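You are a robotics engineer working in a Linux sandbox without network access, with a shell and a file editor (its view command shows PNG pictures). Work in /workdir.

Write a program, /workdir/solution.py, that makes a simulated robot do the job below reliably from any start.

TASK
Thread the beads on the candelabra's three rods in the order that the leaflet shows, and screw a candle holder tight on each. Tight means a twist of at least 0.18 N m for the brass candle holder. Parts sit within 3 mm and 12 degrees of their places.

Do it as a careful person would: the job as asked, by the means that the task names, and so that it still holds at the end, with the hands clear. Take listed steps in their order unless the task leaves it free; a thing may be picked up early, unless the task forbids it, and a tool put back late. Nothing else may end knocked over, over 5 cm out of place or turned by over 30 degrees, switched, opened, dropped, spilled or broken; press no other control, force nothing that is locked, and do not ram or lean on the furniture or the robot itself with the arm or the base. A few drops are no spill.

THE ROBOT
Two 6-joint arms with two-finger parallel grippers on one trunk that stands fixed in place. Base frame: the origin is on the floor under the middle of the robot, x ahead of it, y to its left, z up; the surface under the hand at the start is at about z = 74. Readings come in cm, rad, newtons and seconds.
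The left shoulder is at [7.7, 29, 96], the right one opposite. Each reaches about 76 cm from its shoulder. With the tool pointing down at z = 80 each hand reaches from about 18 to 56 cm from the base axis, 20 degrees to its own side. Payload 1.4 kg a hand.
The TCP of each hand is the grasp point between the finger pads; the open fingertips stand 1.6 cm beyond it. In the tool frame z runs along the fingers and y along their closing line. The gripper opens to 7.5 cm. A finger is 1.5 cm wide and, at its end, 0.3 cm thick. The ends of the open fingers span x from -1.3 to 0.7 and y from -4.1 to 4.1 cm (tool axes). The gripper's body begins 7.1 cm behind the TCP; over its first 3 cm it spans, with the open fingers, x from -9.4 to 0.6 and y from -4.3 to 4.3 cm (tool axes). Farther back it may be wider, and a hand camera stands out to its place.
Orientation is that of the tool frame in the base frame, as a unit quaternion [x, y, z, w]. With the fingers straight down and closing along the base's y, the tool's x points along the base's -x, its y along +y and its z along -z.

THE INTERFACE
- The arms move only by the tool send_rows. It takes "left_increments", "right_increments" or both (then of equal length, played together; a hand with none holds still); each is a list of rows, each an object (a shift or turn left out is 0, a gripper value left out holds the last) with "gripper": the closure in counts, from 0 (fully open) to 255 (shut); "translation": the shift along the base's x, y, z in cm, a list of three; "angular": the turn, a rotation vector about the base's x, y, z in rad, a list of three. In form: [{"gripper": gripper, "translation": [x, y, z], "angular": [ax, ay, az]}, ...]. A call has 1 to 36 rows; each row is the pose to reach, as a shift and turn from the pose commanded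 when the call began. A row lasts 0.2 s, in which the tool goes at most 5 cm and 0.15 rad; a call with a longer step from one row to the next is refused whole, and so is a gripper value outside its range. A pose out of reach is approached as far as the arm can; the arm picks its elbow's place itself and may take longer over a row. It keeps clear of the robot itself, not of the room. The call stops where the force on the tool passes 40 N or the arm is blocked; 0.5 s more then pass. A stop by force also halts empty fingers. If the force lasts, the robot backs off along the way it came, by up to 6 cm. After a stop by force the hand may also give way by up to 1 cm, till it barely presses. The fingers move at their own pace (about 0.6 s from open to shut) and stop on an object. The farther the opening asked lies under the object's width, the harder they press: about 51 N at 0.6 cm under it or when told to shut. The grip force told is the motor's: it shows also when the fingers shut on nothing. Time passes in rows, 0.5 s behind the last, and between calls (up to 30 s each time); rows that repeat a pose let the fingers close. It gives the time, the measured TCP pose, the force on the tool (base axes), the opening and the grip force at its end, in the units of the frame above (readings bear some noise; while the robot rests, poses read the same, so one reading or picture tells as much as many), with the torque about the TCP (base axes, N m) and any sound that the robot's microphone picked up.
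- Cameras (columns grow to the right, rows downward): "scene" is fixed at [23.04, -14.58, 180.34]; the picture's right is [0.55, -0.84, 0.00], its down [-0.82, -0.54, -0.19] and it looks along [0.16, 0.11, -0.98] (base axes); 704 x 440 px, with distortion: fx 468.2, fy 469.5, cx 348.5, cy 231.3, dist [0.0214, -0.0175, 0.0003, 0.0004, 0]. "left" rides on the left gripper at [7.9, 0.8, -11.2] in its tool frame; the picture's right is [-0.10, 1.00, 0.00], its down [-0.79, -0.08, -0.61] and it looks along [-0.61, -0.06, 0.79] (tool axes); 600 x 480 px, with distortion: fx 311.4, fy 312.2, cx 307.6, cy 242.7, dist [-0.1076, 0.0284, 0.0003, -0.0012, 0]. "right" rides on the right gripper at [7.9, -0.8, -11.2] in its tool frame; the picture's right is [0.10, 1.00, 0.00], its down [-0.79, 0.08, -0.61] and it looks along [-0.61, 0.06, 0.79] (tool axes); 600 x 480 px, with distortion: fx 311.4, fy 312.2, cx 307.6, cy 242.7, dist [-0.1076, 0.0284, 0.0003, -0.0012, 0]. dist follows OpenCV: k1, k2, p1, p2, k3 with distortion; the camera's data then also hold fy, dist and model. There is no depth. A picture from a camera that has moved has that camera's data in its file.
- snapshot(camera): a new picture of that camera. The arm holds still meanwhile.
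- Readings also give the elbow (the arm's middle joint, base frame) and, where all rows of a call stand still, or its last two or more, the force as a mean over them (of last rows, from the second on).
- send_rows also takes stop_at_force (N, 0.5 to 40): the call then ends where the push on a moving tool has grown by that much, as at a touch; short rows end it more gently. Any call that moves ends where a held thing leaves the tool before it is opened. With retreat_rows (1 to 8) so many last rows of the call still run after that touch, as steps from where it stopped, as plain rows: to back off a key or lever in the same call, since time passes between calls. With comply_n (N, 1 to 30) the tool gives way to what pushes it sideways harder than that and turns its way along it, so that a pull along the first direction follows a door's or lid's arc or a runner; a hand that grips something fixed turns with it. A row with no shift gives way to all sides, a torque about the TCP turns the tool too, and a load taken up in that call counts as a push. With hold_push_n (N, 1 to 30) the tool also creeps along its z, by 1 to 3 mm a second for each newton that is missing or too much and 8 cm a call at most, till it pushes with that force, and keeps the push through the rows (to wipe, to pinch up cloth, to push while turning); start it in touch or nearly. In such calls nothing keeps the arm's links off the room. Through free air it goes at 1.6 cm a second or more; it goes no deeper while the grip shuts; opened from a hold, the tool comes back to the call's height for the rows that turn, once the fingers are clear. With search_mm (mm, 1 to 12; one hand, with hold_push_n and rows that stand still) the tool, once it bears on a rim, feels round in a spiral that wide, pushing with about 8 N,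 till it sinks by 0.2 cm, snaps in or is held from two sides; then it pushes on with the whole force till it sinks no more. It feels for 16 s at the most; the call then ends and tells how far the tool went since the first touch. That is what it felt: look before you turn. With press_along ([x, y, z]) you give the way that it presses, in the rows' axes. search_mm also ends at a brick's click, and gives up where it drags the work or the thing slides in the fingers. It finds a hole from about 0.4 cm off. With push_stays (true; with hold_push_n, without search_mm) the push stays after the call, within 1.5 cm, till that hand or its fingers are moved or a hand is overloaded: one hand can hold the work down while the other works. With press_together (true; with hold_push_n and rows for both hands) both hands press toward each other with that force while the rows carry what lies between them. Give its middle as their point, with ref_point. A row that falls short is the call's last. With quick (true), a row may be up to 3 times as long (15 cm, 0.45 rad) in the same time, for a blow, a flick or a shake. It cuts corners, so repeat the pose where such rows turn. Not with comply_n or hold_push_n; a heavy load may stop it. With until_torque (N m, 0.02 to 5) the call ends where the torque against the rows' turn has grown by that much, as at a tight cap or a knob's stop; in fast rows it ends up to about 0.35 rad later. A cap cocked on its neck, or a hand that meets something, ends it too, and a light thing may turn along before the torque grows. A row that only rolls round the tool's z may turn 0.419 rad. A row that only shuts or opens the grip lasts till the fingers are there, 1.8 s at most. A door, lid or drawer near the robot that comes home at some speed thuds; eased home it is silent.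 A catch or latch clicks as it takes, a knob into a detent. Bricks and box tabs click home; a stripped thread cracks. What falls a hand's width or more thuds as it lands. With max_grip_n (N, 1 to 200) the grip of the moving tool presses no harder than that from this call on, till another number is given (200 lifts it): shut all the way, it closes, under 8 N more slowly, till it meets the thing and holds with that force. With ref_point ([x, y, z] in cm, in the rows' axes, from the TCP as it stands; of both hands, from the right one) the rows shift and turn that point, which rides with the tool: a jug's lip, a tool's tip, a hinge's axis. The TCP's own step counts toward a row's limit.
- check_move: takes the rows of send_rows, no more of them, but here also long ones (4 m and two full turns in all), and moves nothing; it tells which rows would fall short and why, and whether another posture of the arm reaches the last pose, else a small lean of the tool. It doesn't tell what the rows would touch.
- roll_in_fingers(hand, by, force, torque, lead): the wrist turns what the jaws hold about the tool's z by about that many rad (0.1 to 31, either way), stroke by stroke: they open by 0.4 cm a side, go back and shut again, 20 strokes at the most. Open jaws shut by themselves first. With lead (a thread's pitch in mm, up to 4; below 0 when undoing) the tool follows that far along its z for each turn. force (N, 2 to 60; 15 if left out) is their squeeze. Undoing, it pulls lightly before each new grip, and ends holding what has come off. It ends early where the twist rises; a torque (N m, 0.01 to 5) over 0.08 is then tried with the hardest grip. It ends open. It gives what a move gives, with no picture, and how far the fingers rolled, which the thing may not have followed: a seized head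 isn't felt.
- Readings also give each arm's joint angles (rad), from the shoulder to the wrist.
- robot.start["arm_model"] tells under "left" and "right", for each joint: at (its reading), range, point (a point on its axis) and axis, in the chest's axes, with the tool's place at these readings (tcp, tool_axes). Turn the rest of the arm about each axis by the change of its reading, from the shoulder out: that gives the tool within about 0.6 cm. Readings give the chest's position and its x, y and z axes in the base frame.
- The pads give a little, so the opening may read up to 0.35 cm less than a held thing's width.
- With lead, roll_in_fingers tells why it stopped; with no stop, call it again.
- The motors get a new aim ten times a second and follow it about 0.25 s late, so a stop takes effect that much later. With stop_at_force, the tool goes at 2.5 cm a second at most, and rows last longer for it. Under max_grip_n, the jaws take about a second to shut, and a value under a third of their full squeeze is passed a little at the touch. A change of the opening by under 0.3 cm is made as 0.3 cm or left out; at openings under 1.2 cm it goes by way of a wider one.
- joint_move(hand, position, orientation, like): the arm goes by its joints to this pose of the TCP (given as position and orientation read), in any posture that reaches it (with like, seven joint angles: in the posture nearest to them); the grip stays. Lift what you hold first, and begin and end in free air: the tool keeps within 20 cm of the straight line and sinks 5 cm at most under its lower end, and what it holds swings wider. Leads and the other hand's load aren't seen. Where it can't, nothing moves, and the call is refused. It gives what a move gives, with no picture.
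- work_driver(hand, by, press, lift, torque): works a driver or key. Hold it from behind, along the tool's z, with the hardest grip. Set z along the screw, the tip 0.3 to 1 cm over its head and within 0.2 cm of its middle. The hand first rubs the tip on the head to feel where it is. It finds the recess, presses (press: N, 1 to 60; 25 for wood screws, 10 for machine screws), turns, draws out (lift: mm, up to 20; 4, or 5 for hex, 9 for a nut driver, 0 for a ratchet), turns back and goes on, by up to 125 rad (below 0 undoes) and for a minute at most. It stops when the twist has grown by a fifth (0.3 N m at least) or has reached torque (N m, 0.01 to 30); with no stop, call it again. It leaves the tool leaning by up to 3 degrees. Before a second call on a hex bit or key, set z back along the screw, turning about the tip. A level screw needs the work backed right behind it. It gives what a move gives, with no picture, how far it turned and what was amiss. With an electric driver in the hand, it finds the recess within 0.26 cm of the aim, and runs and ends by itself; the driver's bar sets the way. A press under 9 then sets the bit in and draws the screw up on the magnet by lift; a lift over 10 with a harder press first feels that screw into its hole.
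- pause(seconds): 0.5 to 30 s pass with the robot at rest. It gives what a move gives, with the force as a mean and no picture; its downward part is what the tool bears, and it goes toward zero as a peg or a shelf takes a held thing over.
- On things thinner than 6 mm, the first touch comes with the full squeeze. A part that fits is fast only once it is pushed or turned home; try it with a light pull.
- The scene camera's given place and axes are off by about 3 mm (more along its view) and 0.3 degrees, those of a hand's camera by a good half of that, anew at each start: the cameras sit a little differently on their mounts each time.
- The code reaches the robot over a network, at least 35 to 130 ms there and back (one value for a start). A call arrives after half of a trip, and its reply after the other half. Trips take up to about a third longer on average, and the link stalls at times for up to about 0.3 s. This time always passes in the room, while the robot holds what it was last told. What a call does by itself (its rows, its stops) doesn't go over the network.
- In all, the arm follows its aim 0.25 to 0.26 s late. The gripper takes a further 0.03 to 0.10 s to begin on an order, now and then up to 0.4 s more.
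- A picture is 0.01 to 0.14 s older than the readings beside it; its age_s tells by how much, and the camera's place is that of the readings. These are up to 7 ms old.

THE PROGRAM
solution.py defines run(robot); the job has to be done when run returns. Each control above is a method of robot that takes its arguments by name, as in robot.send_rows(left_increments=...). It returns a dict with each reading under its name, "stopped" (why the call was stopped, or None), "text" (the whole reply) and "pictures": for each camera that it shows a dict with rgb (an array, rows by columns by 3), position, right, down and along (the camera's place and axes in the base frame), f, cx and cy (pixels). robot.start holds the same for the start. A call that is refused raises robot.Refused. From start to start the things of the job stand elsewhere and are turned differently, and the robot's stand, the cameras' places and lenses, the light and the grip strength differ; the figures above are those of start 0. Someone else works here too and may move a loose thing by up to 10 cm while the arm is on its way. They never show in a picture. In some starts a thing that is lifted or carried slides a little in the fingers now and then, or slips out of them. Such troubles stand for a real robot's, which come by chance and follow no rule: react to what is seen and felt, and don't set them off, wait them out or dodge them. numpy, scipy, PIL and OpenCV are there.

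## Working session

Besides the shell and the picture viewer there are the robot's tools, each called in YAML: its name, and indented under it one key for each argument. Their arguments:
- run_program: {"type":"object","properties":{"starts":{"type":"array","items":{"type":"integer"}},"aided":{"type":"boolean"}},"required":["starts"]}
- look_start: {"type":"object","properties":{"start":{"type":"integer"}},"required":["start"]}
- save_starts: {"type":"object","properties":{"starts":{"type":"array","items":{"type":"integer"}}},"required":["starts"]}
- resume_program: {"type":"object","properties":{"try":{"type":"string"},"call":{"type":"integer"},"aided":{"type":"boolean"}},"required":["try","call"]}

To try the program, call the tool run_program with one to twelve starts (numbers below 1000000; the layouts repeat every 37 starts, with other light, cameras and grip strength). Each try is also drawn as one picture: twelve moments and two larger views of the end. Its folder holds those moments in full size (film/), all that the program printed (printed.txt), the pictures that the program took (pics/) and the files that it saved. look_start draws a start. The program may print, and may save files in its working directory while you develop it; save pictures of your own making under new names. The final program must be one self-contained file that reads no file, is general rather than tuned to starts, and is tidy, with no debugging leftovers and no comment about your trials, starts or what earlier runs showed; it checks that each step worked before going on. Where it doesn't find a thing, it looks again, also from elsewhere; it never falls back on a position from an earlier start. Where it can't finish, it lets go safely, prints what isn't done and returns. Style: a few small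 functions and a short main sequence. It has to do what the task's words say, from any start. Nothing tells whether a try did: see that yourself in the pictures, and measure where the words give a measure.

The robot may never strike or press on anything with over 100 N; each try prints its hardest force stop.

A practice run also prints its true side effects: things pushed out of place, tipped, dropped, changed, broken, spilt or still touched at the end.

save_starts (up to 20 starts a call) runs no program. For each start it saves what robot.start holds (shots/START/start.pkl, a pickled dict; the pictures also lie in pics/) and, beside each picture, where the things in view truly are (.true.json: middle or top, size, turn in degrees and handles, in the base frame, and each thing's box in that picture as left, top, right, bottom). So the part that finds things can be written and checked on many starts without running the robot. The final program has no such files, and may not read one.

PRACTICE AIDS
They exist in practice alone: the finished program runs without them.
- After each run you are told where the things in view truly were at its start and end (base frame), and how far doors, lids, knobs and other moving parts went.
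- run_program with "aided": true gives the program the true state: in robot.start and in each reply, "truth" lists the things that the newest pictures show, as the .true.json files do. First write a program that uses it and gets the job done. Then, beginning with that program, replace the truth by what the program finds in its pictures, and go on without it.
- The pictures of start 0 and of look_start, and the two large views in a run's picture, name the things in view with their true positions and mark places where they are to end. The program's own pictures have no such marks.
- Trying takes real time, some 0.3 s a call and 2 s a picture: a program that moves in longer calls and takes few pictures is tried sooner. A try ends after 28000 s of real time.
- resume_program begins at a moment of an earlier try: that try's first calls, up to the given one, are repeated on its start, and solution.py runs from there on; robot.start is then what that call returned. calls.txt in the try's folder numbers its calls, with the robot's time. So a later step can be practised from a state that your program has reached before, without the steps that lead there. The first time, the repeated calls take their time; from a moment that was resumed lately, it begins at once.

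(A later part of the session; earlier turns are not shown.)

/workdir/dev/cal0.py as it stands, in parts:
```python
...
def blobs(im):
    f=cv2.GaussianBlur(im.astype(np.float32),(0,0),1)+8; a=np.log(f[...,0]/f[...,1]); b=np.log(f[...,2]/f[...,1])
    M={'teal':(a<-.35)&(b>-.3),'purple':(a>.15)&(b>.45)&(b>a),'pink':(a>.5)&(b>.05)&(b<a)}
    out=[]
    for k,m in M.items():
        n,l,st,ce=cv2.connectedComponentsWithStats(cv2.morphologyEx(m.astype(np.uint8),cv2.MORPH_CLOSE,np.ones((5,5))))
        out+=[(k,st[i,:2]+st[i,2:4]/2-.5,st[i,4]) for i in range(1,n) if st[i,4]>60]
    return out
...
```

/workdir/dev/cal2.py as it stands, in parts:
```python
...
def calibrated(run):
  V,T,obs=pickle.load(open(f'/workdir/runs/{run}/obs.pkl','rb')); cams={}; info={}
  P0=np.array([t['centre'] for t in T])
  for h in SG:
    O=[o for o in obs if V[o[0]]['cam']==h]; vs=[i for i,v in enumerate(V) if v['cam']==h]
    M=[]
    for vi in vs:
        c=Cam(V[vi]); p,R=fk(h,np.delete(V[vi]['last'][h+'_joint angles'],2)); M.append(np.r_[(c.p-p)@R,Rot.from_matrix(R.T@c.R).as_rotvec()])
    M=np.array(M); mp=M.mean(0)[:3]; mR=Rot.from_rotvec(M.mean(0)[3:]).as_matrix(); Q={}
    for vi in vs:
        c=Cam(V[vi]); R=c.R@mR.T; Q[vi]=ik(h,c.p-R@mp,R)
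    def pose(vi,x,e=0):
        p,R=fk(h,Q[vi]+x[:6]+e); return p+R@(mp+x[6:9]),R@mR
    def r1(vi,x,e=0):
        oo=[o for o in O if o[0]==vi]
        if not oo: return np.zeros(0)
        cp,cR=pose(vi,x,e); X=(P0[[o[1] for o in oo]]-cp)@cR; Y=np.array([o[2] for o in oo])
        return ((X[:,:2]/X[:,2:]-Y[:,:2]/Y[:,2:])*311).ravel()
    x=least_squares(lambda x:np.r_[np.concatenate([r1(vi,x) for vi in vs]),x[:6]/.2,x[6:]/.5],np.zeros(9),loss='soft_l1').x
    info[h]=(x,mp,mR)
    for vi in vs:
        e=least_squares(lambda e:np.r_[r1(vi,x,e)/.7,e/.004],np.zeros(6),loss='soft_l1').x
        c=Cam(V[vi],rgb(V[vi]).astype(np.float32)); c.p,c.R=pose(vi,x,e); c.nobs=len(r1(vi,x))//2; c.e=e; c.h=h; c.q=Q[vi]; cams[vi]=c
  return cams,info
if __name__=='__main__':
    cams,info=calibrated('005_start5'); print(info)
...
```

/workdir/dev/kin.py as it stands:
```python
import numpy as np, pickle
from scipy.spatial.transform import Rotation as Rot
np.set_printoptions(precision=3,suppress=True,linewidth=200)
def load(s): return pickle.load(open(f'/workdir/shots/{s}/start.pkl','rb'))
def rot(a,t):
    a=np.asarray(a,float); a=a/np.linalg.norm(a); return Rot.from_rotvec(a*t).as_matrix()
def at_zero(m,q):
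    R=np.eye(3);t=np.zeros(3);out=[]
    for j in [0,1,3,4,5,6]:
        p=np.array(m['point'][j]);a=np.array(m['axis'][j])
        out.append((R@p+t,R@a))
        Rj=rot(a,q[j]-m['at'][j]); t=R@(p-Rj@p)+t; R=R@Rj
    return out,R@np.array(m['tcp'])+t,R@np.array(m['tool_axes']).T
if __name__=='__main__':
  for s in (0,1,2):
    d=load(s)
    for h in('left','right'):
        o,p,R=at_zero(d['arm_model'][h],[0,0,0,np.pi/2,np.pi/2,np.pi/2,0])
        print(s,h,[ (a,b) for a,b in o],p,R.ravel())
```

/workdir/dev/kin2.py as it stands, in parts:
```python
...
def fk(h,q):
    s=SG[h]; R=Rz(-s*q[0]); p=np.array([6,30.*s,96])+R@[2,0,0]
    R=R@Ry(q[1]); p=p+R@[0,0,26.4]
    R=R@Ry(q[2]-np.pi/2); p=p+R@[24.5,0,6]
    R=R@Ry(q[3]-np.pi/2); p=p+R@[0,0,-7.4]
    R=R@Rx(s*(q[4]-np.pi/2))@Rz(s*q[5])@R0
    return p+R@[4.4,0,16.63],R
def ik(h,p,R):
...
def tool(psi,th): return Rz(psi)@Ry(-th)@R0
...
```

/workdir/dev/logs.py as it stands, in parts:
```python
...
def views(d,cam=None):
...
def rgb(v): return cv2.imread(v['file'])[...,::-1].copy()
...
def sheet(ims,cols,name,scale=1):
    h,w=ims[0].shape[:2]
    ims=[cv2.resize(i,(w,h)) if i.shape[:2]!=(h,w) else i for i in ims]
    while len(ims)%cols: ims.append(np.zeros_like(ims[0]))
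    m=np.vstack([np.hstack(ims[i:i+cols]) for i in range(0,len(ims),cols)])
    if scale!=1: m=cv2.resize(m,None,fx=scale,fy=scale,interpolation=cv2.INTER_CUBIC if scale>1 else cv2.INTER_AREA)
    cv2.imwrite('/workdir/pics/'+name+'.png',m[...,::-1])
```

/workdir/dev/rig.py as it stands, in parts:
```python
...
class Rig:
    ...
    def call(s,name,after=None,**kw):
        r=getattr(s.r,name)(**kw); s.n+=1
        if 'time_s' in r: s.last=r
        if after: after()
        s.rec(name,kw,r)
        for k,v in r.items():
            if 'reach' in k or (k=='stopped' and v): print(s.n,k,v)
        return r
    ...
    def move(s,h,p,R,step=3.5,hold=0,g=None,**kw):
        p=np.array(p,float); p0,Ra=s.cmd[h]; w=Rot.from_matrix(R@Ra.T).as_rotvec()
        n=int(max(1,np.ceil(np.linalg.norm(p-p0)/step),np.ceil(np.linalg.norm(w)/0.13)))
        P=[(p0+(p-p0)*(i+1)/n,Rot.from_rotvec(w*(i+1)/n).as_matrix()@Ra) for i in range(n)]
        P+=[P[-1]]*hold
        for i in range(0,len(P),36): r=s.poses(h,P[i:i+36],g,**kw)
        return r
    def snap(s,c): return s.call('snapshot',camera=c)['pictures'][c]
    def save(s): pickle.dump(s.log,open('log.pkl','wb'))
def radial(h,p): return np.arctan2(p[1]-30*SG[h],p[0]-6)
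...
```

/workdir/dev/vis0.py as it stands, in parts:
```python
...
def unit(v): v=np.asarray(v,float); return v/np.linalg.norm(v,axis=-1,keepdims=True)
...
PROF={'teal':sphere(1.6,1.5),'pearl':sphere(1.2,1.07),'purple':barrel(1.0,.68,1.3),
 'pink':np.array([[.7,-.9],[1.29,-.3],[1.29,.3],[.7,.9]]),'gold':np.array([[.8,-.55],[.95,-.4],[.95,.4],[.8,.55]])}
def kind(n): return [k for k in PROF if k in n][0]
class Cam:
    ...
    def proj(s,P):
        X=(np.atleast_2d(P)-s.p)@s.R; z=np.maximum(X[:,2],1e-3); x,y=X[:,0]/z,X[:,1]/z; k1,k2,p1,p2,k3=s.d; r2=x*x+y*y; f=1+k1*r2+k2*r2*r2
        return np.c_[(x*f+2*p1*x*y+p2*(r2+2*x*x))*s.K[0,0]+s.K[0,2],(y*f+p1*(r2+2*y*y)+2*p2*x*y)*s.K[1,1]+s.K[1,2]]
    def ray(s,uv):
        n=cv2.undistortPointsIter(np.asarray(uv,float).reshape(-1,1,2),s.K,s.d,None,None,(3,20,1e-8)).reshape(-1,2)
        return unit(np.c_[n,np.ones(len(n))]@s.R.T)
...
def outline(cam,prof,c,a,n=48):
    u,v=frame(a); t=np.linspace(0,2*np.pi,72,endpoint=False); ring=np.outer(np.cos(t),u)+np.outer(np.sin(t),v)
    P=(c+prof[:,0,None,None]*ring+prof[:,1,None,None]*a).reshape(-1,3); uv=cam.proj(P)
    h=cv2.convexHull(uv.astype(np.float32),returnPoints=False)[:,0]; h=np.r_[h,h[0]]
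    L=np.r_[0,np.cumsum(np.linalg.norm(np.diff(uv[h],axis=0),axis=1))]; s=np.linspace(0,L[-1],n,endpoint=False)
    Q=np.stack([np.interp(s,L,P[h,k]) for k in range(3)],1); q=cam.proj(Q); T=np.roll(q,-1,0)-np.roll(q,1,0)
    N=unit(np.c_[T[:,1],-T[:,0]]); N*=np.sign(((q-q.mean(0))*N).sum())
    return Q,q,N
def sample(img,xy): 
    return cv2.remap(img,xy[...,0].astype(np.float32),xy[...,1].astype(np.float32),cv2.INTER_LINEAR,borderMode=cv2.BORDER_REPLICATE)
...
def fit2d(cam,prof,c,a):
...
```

View /workdir/pics/a.png

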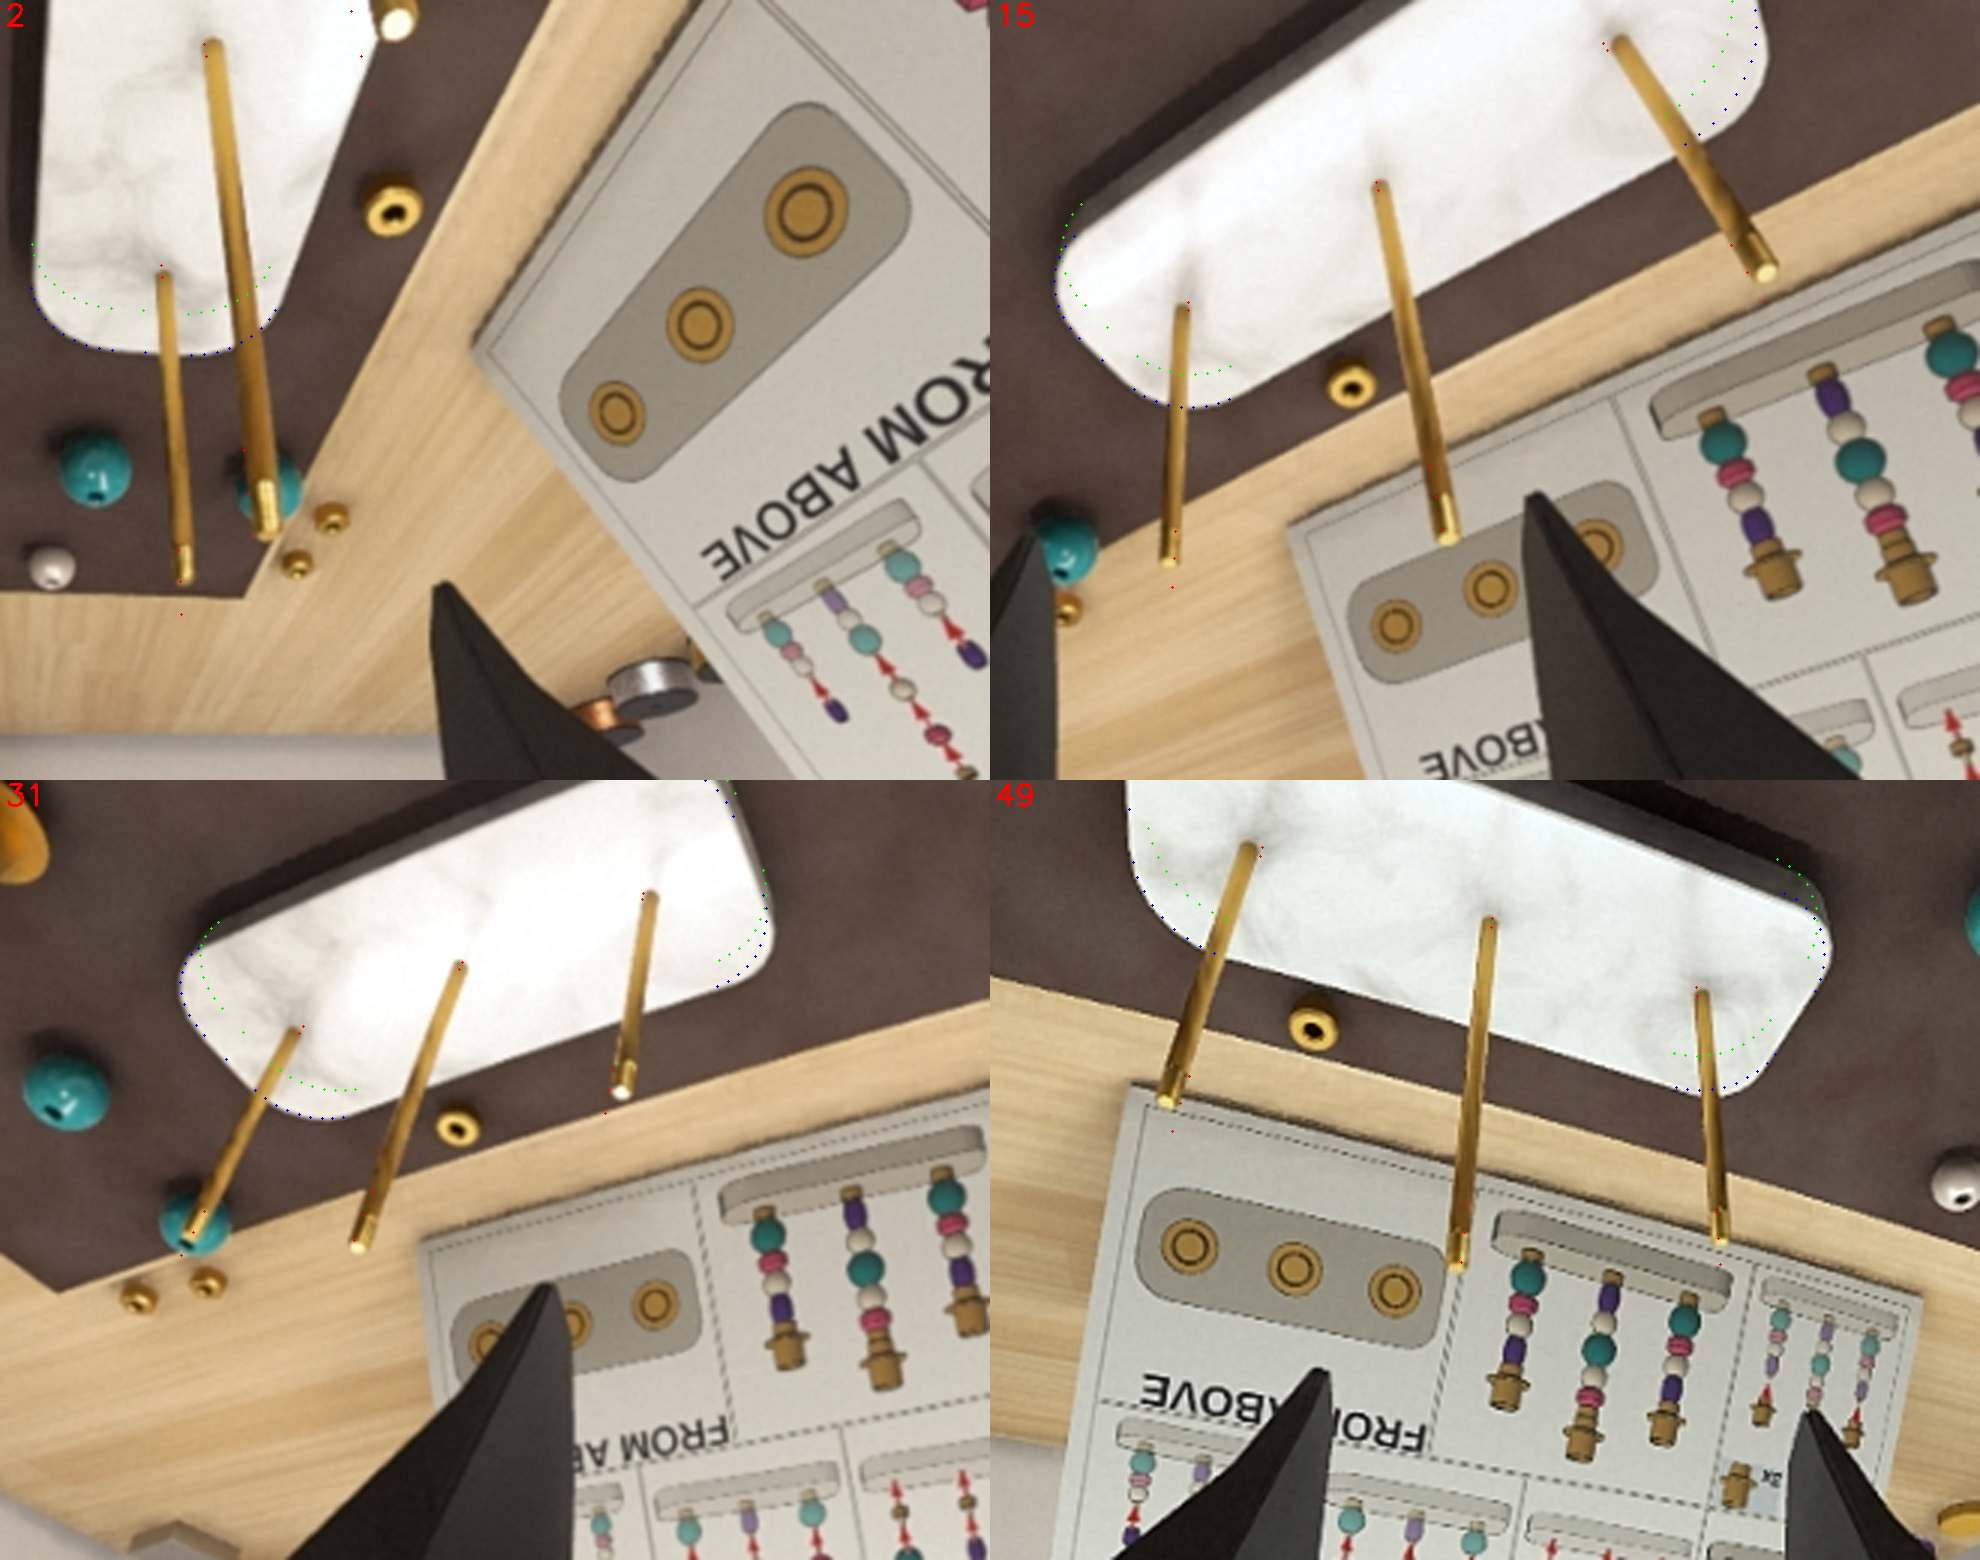

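```bash
cd /workdir; cat >> dev/rig.py <<'E'
class Cal(Rig):
    """true-space moves with fixed joint offsets"""
    def setup(s,info): s.off={h:info[h][0][:6] for h in SG}; s.mp={h:info[h][1]+info[h][0][6:9] for h in SG}; s.mR={h:info[h][2] for h in SG}
    def toread(s,h,p,R):
        q=ik(h,np.array(p,float),R); assert q is not None,'unreachable'
        return fk(h,q-s.off[h])
    def go(s,h,p,R,**kw): return s.move(h,*s.toread(h,p,R),**kw)
    def true(s,h):
        p,R=fk(h,s.q(h)); p=np.array(s.last[h+'_position']); return fk(h,ik(h,p,R)+s.off[h])
    def fine(s,h,p,R,n=4,tol=.04):
        for i in range(n):
            e=p-s.true(h)[0]
            if np.linalg.norm(e[:2])<tol and abs(e[2])<.15: break
            s.move(h,s.cmd[h][0]+e,s.cmd[h][1],hold=1)
        print('fine',i,p-s.true(h)[0])
    def look(s,h,target,campos):
        d=np.array(target,float)-campos; psi=np.arctan2(d[1],d[0]); th=np.pi/2+np.arctan2(d[2],np.hypot(d[0],d[1]))-np.radians(37.8)+np.radians(20)
        R=tool(psi,th); return np.array(campos)-R@s.mp[h],R
E
cat > solution.py <<'E'
import sys; sys.path.insert(0,'/workdir/dev')
from rig import *
def run(robot):
    g=Cal(robot); g.setup(pickle.load(open('/workdir/dev/info5.pkl','rb')))
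    tr=lambda r,i:[t for t in r['truth']][i]
    try:
      g.go('left',[33,20,100],tool(-.3,.3)); g.go('right',[30,-25,100],tool(.3,.3))
      g.go('left',[38,12,98],tool(0,.5))
      P=g.look('right',[34,12,106],np.array([32,-22,104.])); print(P[0],ik('right',*P))
      g.go('right',*P); g.snap('right'); g.snap('scene')
      g.go('left',[38,12,98],tool(-1.2,.3)); g.snap('right'); g.snap('scene')
      g.go('left',[38,12,98],tool(0,.5),g=255,hold=3); g.snap('right'); g.snap('left')
      g.go('left',[38,12,98],tool(-1.2,.3)); g.snap('right')
      # pick teal
      B=np.array([40.6,16.3,76.6]); R=tool(radial('left',B),np.radians(30)); tcp=B+[0,0,.55]-R[:,0]*0
      P=g.look('right',B,np.array([33,-14,97.])); print(P[0],ik('right',*P)); 
      g.go('left',tcp+[0,0,20],R,g=90); g.go('left',tcp+[0,0,5],R); g.snap('left')
      g.go('left',tcp+[0,0,1],R,step=1); g.snap('left'); g.go('left',tcp,R,step=.5); g.fine('left',tcp,R,2,.15); g.snap('left')
      r=g.move('left',*g.cmd['left'],g=255); print(r['left_gripper_width'],r['left_grasp_force']); g.snap('left')
      g.go('left',tcp+[0,0,18],R); r=g.call('snapshot',camera='left'); 
      rod=np.array([46.1+7.8*.047,-.5+7.8,88.6]); R=tool(radial('left',rod),np.radians(30))
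      P=g.look('right',rod,np.array([34,-13,98.])); print(P[0],ik('right',*P)); g.go('right',*P)
      g.go('left',rod+[0,0,6],R); g.snap('left');
      g.go('left',rod+[0,0,3],R,step=1); r=g.call('snapshot',camera='left'); g.snap('right')
      for k in range(4): r=g.call('pause',seconds=.5); print(g.true('left')[0],g.q('left'))
      r=g.call('snapshot',camera='left')
      print([t for t in r['truth'] if t['centre'][2]>80])
    finally: g.save()
E
```

```text
(no output)
```

run_program:
  starts: [5]
  aided: true

```text
start 5: the program ran to its end; ended at 36 s after 36 calls; force stops 0; side effects: candle bead is still touched; picture: runs/006_start5/film.png
truly, at the start (base frame, cm): candelabra base middle [46.1, -0.5, 83.5], turned -93.0 degrees; gold spacer bead middle [53.0, -6.1, 75.6], turned 51.0 degrees; large teal bead middle [52.1, -21.3, 76.6], turned -92.0 degrees; pink faceted bead middle [28.4, -27.6, 76.0], turned 40.0 degrees; large cream pearl middle [45.5, 35.8, 75.1], turned 52.0 degrees; purple barrel bead middle [33.6, -28.0, 76.4], turned -158.0 degrees; gold spacer bead middle [29.1, 22.4, 75.6], turned -21.0 degrees; purple barrel bead middle [35.6, -17.5, 76.4], turned 40.0 degrees; large cream pearl middle [29.9, 27.8, 76.2], turned 5.0 degrees; large teal bead middle [44.0, -20.1, 76.6], turned 47.0 degrees; large cream pearl middle [52.3, 22.7, 76.1], turned -93.0 degrees; pink faceted bead middle [29.9, -18.7, 76.0], turned 37.0 degrees; gold spacer bead middle [56.9, -26.9, 74.5], turned 95.0 degrees; gold spacer bead middle [56.3, -31.9, 74.5], turned -39.0 degrees; large teal bead middle [40.6, 16.3, 76.6], turned 21.0 degrees; pink faceted bead middle [54.2, 33.1, 76.0], turned 10.0 degrees
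truly, at the end (base frame, cm): candelabra base middle [46.1, -0.5, 83.5], turned -93.0 degrees; gold spacer bead middle [53.0, -6.1, 75.6], turned 51.0 degrees; large teal bead middle [52.1, -21.3, 76.6], turned -92.0 degrees; pink faceted bead middle [28.4, -27.6, 76.0], turned 40.0 degrees; large cream pearl middle [45.5, 35.8, 75.1], turned 52.0 degrees; purple barrel bead middle [33.6, -28.0, 76.4], turned -158.0 degrees; gold spacer bead middle [29.1, 22.4, 75.6], turned -21.0 degrees; purple barrel bead middle [35.6, -17.5, 76.4], turned 40.0 degrees; large cream pearl middle [29.9, 27.8, 76.2], turned 5.0 degrees; large teal bead middle [44.0, -20.1, 76.6], turned 47.0 degrees; large cream pearl middle [52.3, 22.7, 76.1], turned -93.0 degrees; pink faceted bead middle [29.9, -18.7, 76.0], turned 37.0 degrees; gold spacer bead middle [56.9, -26.9, 74.5], turned 95.0 degrees; gold spacer bead middle [56.3, -31.9, 74.5], turned -39.0 degrees; large teal bead middle [46.0, 7.3, 91.0], turned 13.0 degrees; pink faceted bead middle [54.2, 33.1, 76.0], turned 10.0 degrees
[ 32.239  -9.206 109.248] [ 0.225 -0.254  2.021  0.547  0.377 -0.707]
[35.762 -0.879 93.612] [ 0.671  0.206  1.859  0.505  1.178 -0.537]
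fine 0 [-0.005  0.123 -0.142]
3.0 58.2
[40.788 -0.966 97.378] [ 0.606  0.147  1.899  0.256  1.254 -0.272]
[46.227  7.277 91.706] [ 0.511  0.436  1.566  0.627  1.557 -0.04 ]
[46.227  7.277 91.706] [ 0.511  0.436  1.566  0.627  1.557 -0.04 ]
[46.227  7.277 91.706] [ 0.511  0.436  1.566  0.627  1.557 -0.04 ]
[46.227  7.277 91.706] [ 0.511  0.436  1.566  0.627  1.557 -0.04 ]
[{'name': 'candelabra base', 'centre': [46.1, -0.5, 83.5], 'size': [23.0, 8.4, 16.7], 'yaw': -93.0, 'tilt': 0, 'foot_top_z': [75.1, 91.8]}, {'name': 'large teal bead', 'centre': [46.0, 7.3, 91.0], 'size': [3.2, 3.2, 3.0], 'yaw': 13.0, 'tilt': 1, 'foot_top_z': [89.5, 92.5]}]
```

```bash
cd /workdir/dev; python3 - <<'E'
from logs import *
V=[v for v in views('006_start5')][3:]
print([(i,v['cam']) for i,v in enumerate(V)])
sheet([rgb(V[i]) for i in (0,2,4,6,5,7,9,10,12,13,14,1)],4,'a',.9)
E
```

```text
[(0, 'right'), (1, 'scene'), (2, 'right'), (3, 'scene'), (4, 'right'), (5, 'left'), (6, 'right'), (7, 'left'), (8, 'left'), (9, 'left'), (10, 'left'), (11, 'left'), (12, 'left'), (13, 'left'), (14, 'right'), (15, 'left')]
```

View /workdir/pics/a.png

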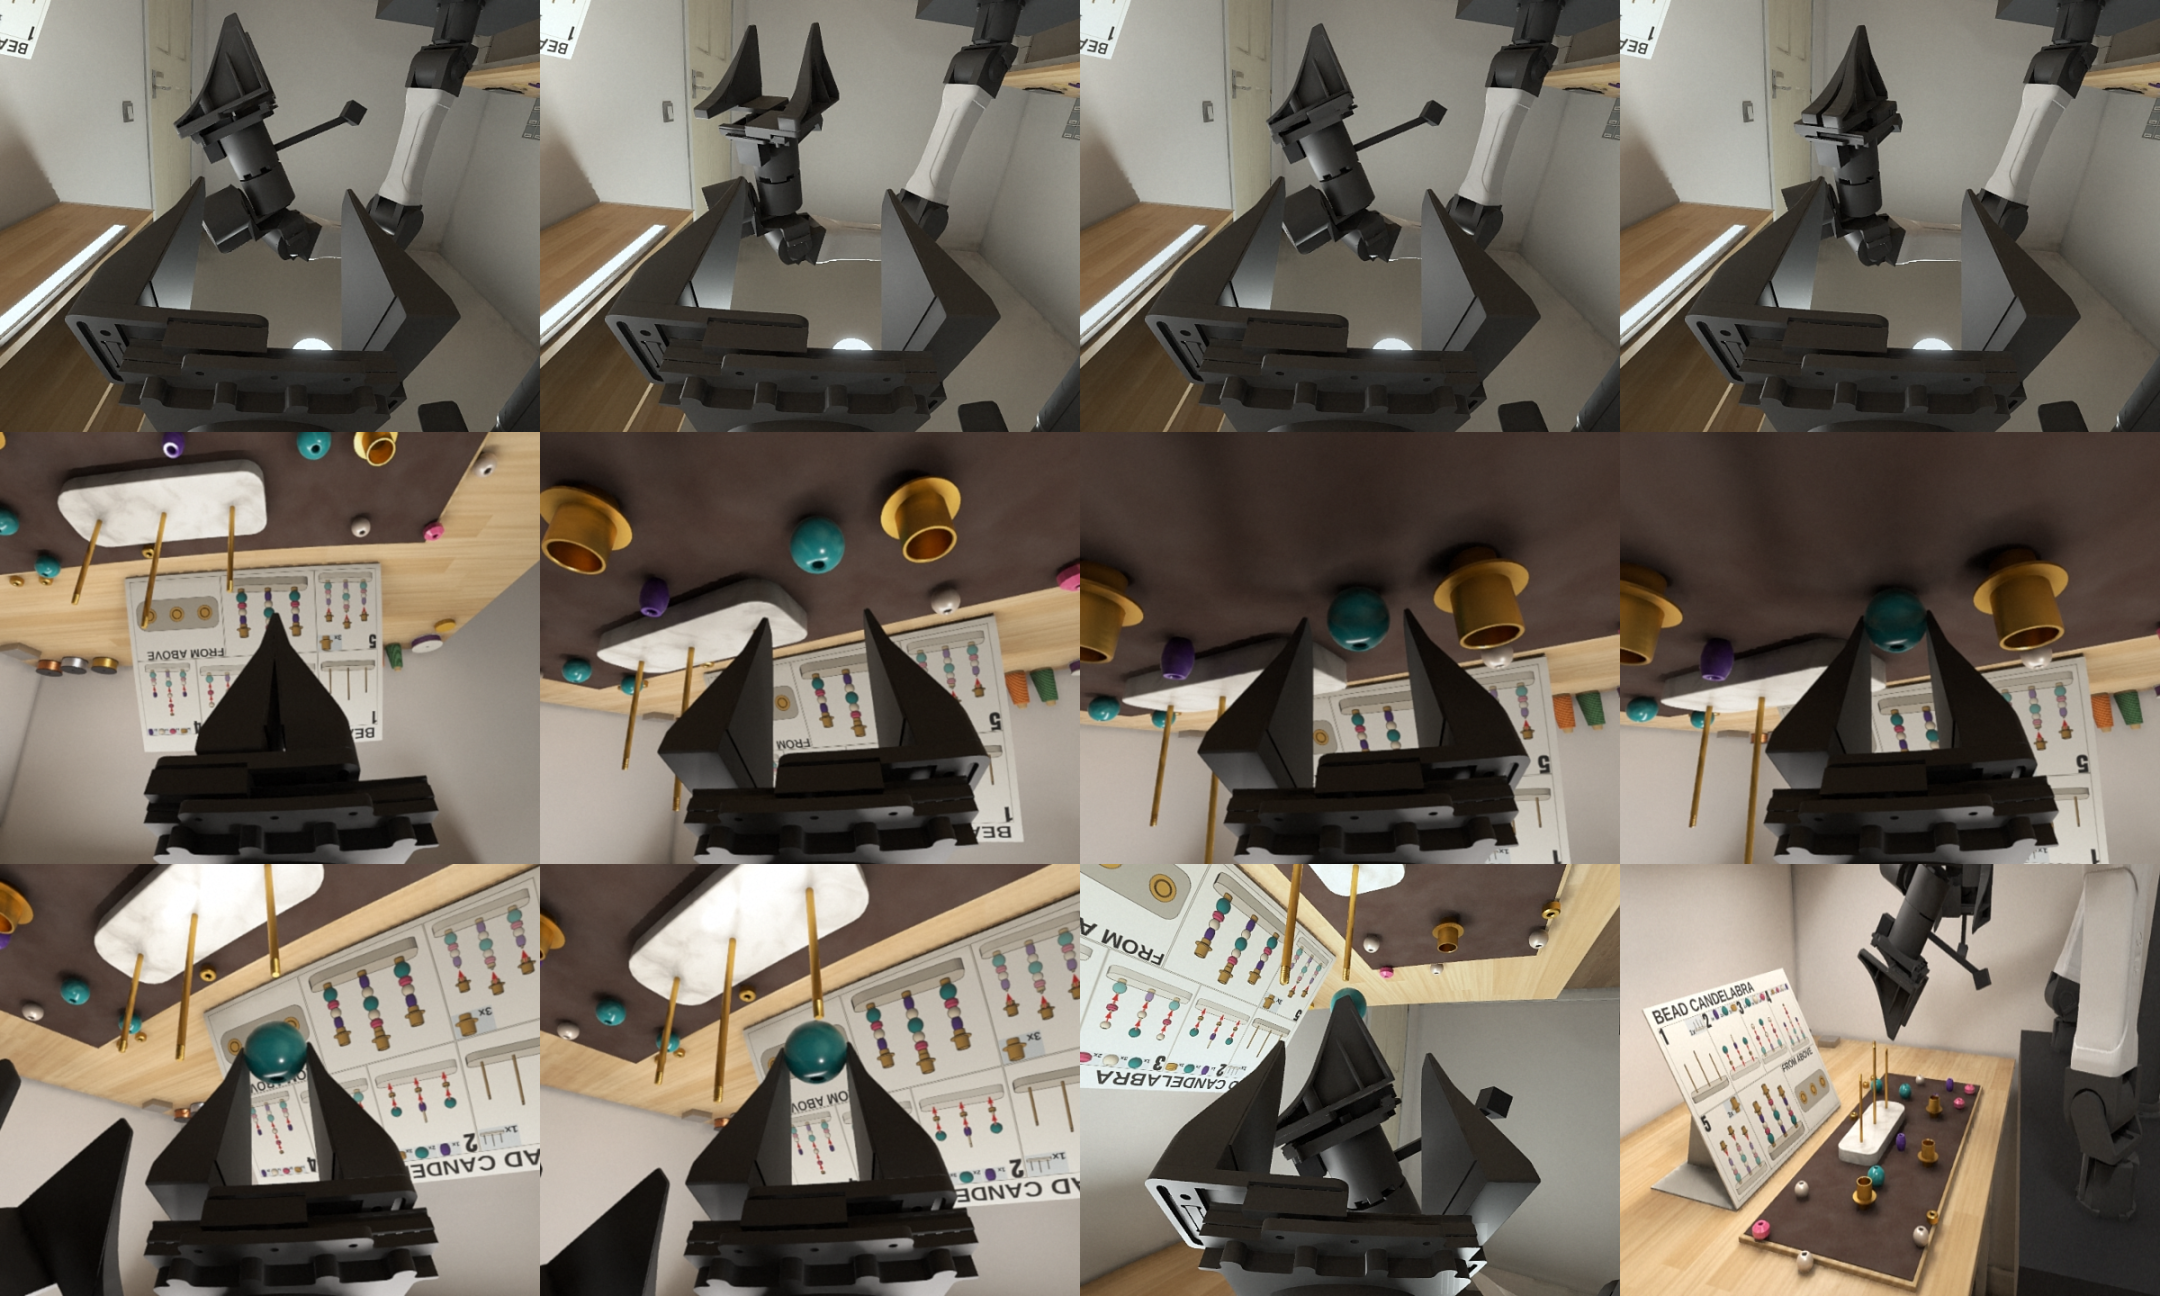

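```bash
cd /workdir/dev; cat > rect.py <<'E'
from logs import *
from vis0 import *
info=pickle.load(open('info5.pkl','rb'))
def truepose(v,h):
    q=np.delete(v['last'][h+'_joint angles'],2); return fk(h,q+info[h][0][:6])
def tcam(v):
    h=v['cam']; c=Cam(v,rgb(v).astype(np.float32)); p,R=truepose(v,h); c.p=p+R@(info[h][1]+info[h][0][6:9]); c.R=R@info[h][2]; return c
def rect(c,p,R,ax,fixed,ur,vr,s):
    us=np.arange(*ur,s); vs=np.arange(*vr,s); U,W=np.meshgrid(us,vs); P=np.zeros(U.shape+(3,)); P[...,ax[0]]=U; P[...,ax[1]]=W; P[...,3-sum(ax)]=fixed
    im=sample(c.img,c.proj(P.reshape(-1,3)@R.T+p).reshape(U.shape+(2,))); im=(255*(im/255)**.5).astype(np.uint8)
    st=2 if s>.02 else 1
    for u in range(int(ur[0]),int(ur[1])+1,st):
        x=int((u-ur[0])/s); cv2.line(im,(x,0),(x,im.shape[0]),(255,0,0) if u==0 else (80,160,255),1); cv2.putText(im,str(u),(x,12),0,.45,(255,255,0),1)
    for u in range(int(vr[0]),int(vr[1])+1,st):
        y=int((u-vr[0])/s); cv2.line(im,(0,y),(im.shape[1],y),(255,0,0) if u==0 else (80,160,255),1); cv2.putText(im,str(u),(0,y),0,.45,(255,255,0),1)
    return im
if __name__=='__main__':
    V=views('006_start5')[3:]
    a=rect(tcam(V[4]),*truepose(V[4],'left'),(0,2),0,(-16,14),(-28,4),.035)
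    b=rect(tcam(V[14]),*truepose(V[14],'left'),(0,2),-1.6,(-10,3.1),(-10,4),.0153)
    print(truepose(V[14],'left')[1].T@(tcam(V[14]).p-truepose(V[14],'left')[0]))
    sheet([a,b],2,'a')
E
python3 rect.py
```

```text
[ -2.549 -23.859  -5.813]
```

View /workdir/pics/a.png

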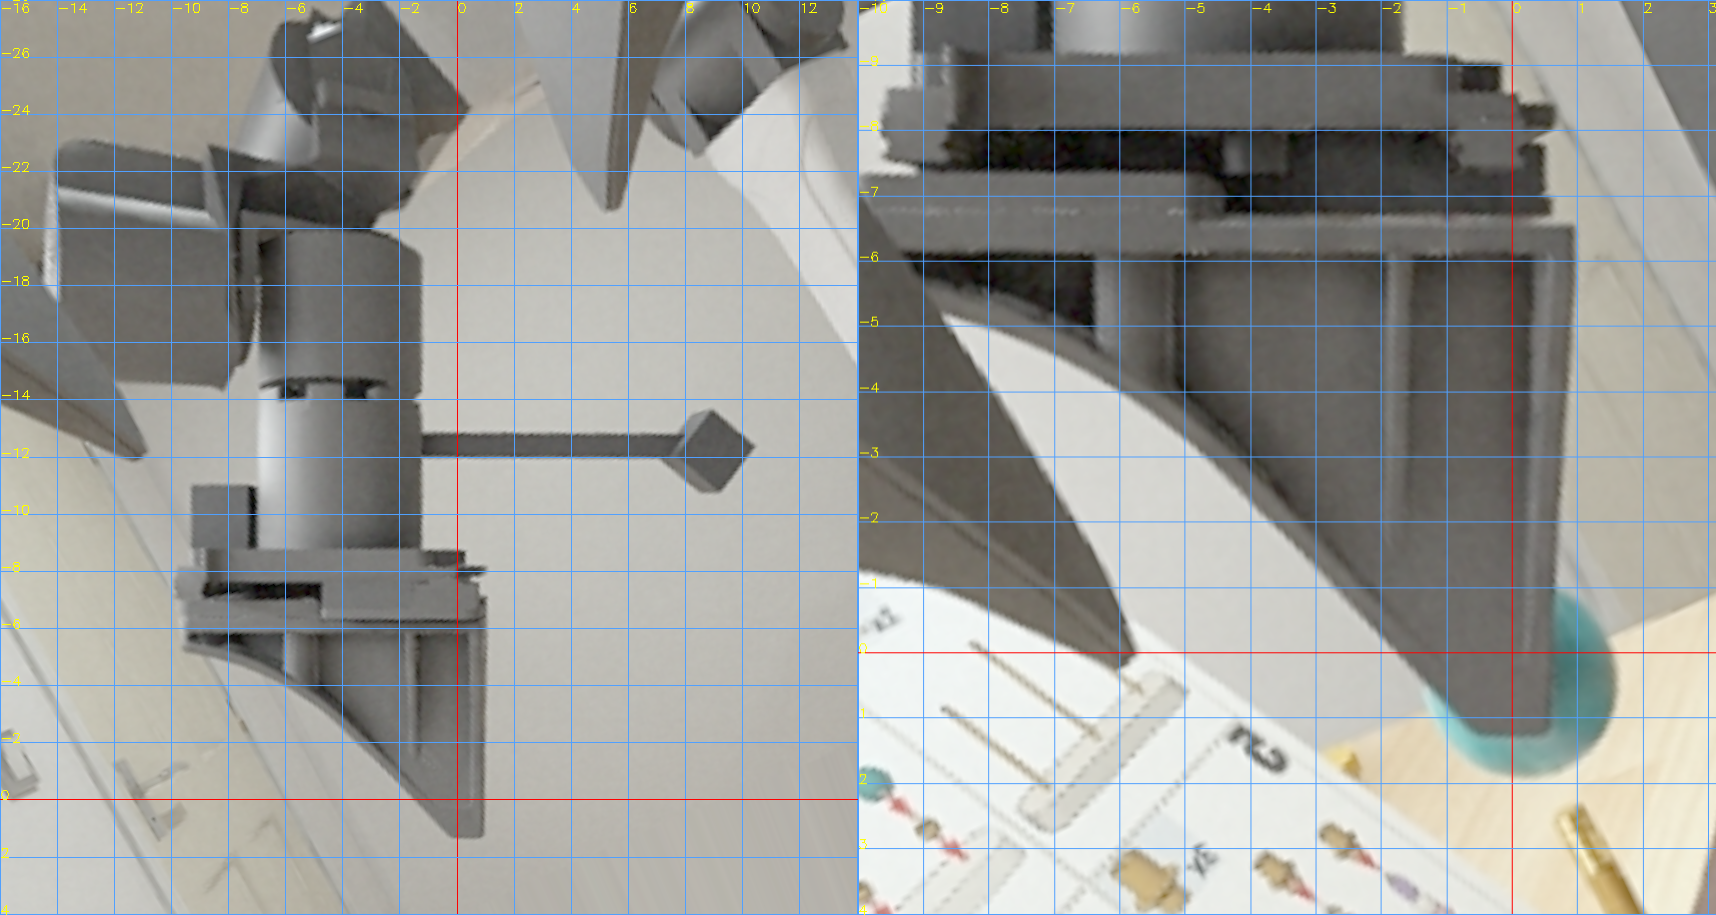

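```bash
cd /workdir/dev; cat > col0.py <<'E'
from cal0 import *
from kin import load
import json
D=[]
for s in range(40):
  d=load(s); T={}
  for c in ['scene','left','right']:
    for x in json.load(open(f'/workdir/shots/{s}/pics/000_{c}.true.json'))['things']: T[(x['name'],tuple(x['centre']))]=x
  T=list(T.values()); base=T[0]; T=T[1:]
  for h in SG:
    v=d['pictures'][h]; im=v['rgb']; cam=Cam(v,im.astype(np.float32)); B=blobs(im); P=np.array([t['centre'] for t in T]); uv=cam.proj(P); z=(P-cam.p)@cam.R[:,2]
    m=[]
    for i,t in enumerate(T):
        k=kind(t['name']); r=PROF[k][:,0].max()*311/z[i]
        c=[(np.linalg.norm(b[1]-uv[i]),b[1]) for b in B if b[0]==k and b[2]>1.8*r*r]
        if c and z[i]>5 and min(x[0] for x in c)<35: m.append((i,min(c,key=lambda x:x[0])[1]))
    if len(m)<2: continue
    a=cam.ray([x[1] for x in m]); b=unit(P[[x[0] for x in m]]-cam.p)
    Rr=Rot.align_vectors(np.r_[a,np.eye(3)],np.r_[b,np.eye(3)],weights=[1]*len(a)+[.01]*3)[0].as_matrix()
    f=cv2.GaussianBlur(cam.img,(0,0),.7); rec={}
    for i,t in enumerate(T):
        if t['tilt'] not in(0,180) or z[i]<5: continue
        c0=cam.p+Rr@(P[i]-cam.p); u=cam.proj(c0)[0]
        if not(15<u[0]<585 and 15<u[1]<(195 if 60<u[0]<550 else 400)): continue
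        k=kind(t['name']); c,sc=fit2d(cam,PROF[k],c0,Rr[:,2])
        if sc<.6: continue
        Q,q,N=outline(cam,PROF[k],c,Rr[:,2]); M=np.zeros(im.shape[:2],np.uint8); cv2.fillPoly(M,[(q-1.5*N).round().astype(np.int32)],1)
        rec.setdefault(k,[]).append(f[M>0])
    y=np.radians(base['yaw'] if s!=8 else -81); u=np.array([np.cos(y),np.sin(y),0]); u*=-np.sign(u[1]); w=np.array([-u[1],u[0],0]); C=np.r_[base['centre'][:2],75.1]
    rng=np.random.default_rng(0)
    def area(k,a,b,z=0):
        Pp=C+np.outer(rng.uniform(*a,3000),u)+np.outer(rng.uniform(*b,3000),w)+[0,0,z]; Pp=cam.p+(Pp-cam.p)@Rr.T; X=(Pp-cam.p)@cam.R; q=cam.proj(Pp)
        ok=(X[:,2]>5)&(abs(X[:,0]/X[:,2])<1.1)&(q[:,0]>0)&(q[:,0]<599)&(q[:,1]>0)&((q[:,1]<190)|((q[:,1]<300)&(abs(q[:,0]-305)<60)))
        if ok.sum()>100: rec[k]=[f[q[ok,1].astype(int),q[ok,0].astype(int)]]
    area('mat',(-28,28),(-16,-6)); area('wood',(-45,45),(-27,-23),-1.1); area('marble',(-9,9),(-3,-1),2)
    D.append((s,h,{k:np.concatenate(v) for k,v in rec.items()}))
pickle.dump(D,open('col.pkl','wb'))
def ch(f): f=f+6; return np.c_[np.log(f[:,0]/f[:,1]),np.log(f[:,2]/f[:,1])]
for k in ('mat','wood','marble','pearl','gold','teal','pink','purple'):
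    A=np.array([np.r_[np.median(ch(r[k]),0),np.median(r[k][:,1])] for s,h,r in D if k in r]); print(k,len(A),np.percentile(A,[0,10,50,90,100],axis=0).T.round(2).tolist())
    A=np.concatenate([ch(r[k])-np.median(ch(r['mat']),0) for s,h,r in D if k in r and 'mat' in r]); print('    rel. mat, pixels',np.percentile(A,[2,10,50,90,98],axis=0).T.round(2).tolist())
E
python3 col0.py
```

```text
mat 65 [[0.18, 0.2, 0.24, 0.27, 0.34], [-0.18, -0.15, -0.13, -0.11, -0.08], [46.9, 52.2, 57.81, 64.48, 77.09]]
    rel. mat, pixels [[-0.22, -0.03, 0.0, 0.04, 0.3], [-1.22, -0.06, 0.0, 0.02, 0.14]]
wood 65 [[0.15, 0.17, 0.2, 0.23, 0.27], [-0.34, -0.32, -0.29, -0.26, -0.16], [35.83, 114.58, 139.88, 156.91, 173.45]]
    rel. mat, pixels [[-0.14, -0.08, -0.04, 0.01, 0.09], [-0.29, -0.21, -0.17, -0.1, 0.03]]
marble 55 [[-0.04, -0.0, 0.03, 0.06, 0.27], [-0.15, -0.08, -0.05, -0.01, 0.0], [63.2, 197.52, 223.71, 249.88, 254.79]]
    rel. mat, pixels [[-0.26, -0.23, -0.21, -0.19, -0.19], [0.06, 0.07, 0.08, 0.11, 0.14]]
pearl 37 [[0.06, 0.08, 0.13, 0.15, 0.18], [-0.17, -0.13, -0.11, -0.09, -0.06], [106.2, 126.96, 148.48, 162.59, 188.15]]
    rel. mat, pixels [[-0.19, -0.17, -0.12, -0.06, -0.0], [-0.12, -0.04, 0.02, 0.05, 0.07]]
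gold 29 [[0.06, 0.21, 0.29, 0.32, 0.42], [-0.81, -0.74, -0.71, -0.64, -0.33], [55.03, 85.94, 102.45, 138.92, 211.45]]
    rel. mat, pixels [[-0.19, -0.07, 0.05, 0.23, 0.4], [-1.11, -0.91, -0.57, -0.41, -0.2]]
teal 50 [[-1.05, -0.94, -0.87, -0.78, -0.64], [-0.07, -0.04, -0.02, 0.0, 0.03], [62.98, 88.73, 110.22, 123.95, 135.44]]
    rel. mat, pixels [[-1.62, -1.42, -1.12, -0.76, -0.58], [0.04, 0.08, 0.11, 0.13, 0.14]]
pink 35 [[0.71, 0.74, 0.78, 0.83, 0.86], [0.21, 0.24, 0.28, 0.31, 0.35], [64.83, 73.75, 81.57, 100.04, 119.07]]
    rel. mat, pixels [[0.26, 0.43, 0.56, 0.7, 1.23], [0.25, 0.32, 0.41, 0.48, 0.67]]
purple 33 [[0.37, 0.41, 0.45, 0.49, 0.52], [0.35, 0.63, 0.68, 0.76, 0.77], [23.75, 29.52, 36.5, 44.04, 51.65]]
    rel. mat, pixels [[-0.04, 0.09, 0.21, 0.34, 0.49], [0.36, 0.58, 0.83, 1.01, 1.37]]
```

```bash
cd /workdir/dev; cat > lay0.py <<'E'
from logs import *
from vis0 import *
from kin import load
ims=[];L=[]
for s in range(37):
    d=load(s); v=d['pictures']['scene']; c=Cam(v,v['rgb'].astype(np.float32))
    b=json.load(open(f'/workdir/shots/{s}/pics/000_scene.true.json'))['things'][0]
    y=np.radians(b['yaw'] if s!=8 else -81); u=np.array([np.cos(y),np.sin(y),0]); u*=-np.sign(u[1]); w=np.array([-u[1],u[0],0]); C=np.r_[b['centre'][:2],75.1]
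    a,bb=np.meshgrid(np.arange(-55,75,.35),np.arange(30,-35,-.35))
    P=C+a[...,None]*u+bb[...,None]*w; im=sample(c.img,c.proj(P.reshape(-1,3)).reshape(a.shape+(2,))).astype(np.uint8)
    px=lambda a,b:(int((a+55)/.35),int((30-b)/.35))
    cv2.rectangle(im,px(-35.3,8.9),px(33.8,-18.9),(0,255,0),1); cv2.line(im,px(-29,13.2),px(13,13.2),(255,0,0),1); cv2.line(im,px(65,30),px(65,-35),(255,0,0),1)
    cv2.putText(im,str(s),(5,20),0,.7,(255,0,0),2); ims.append(im)
    t=np.radians(25); a,bb=np.meshgrid(np.arange(-34,18,.2),np.arange(34,-2,-.2))
    P=C+[0,0,-1.1]+a[...,None]*u+(13.2+bb[...,None]*np.sin(t))*w+bb[...,None]*np.cos(t)*np.array([0,0,1]); im=sample(c.img,c.proj(P.reshape(-1,3)).reshape(a.shape+(2,))).astype(np.uint8)
    cv2.putText(im,str(s),(5,20),0,.7,(255,0,0),2); L.append(im)
sheet(ims[:35],5,'a'); sheet(L[:35],7,'b')
E
python3 lay0.py
```

```text
(no output)
```

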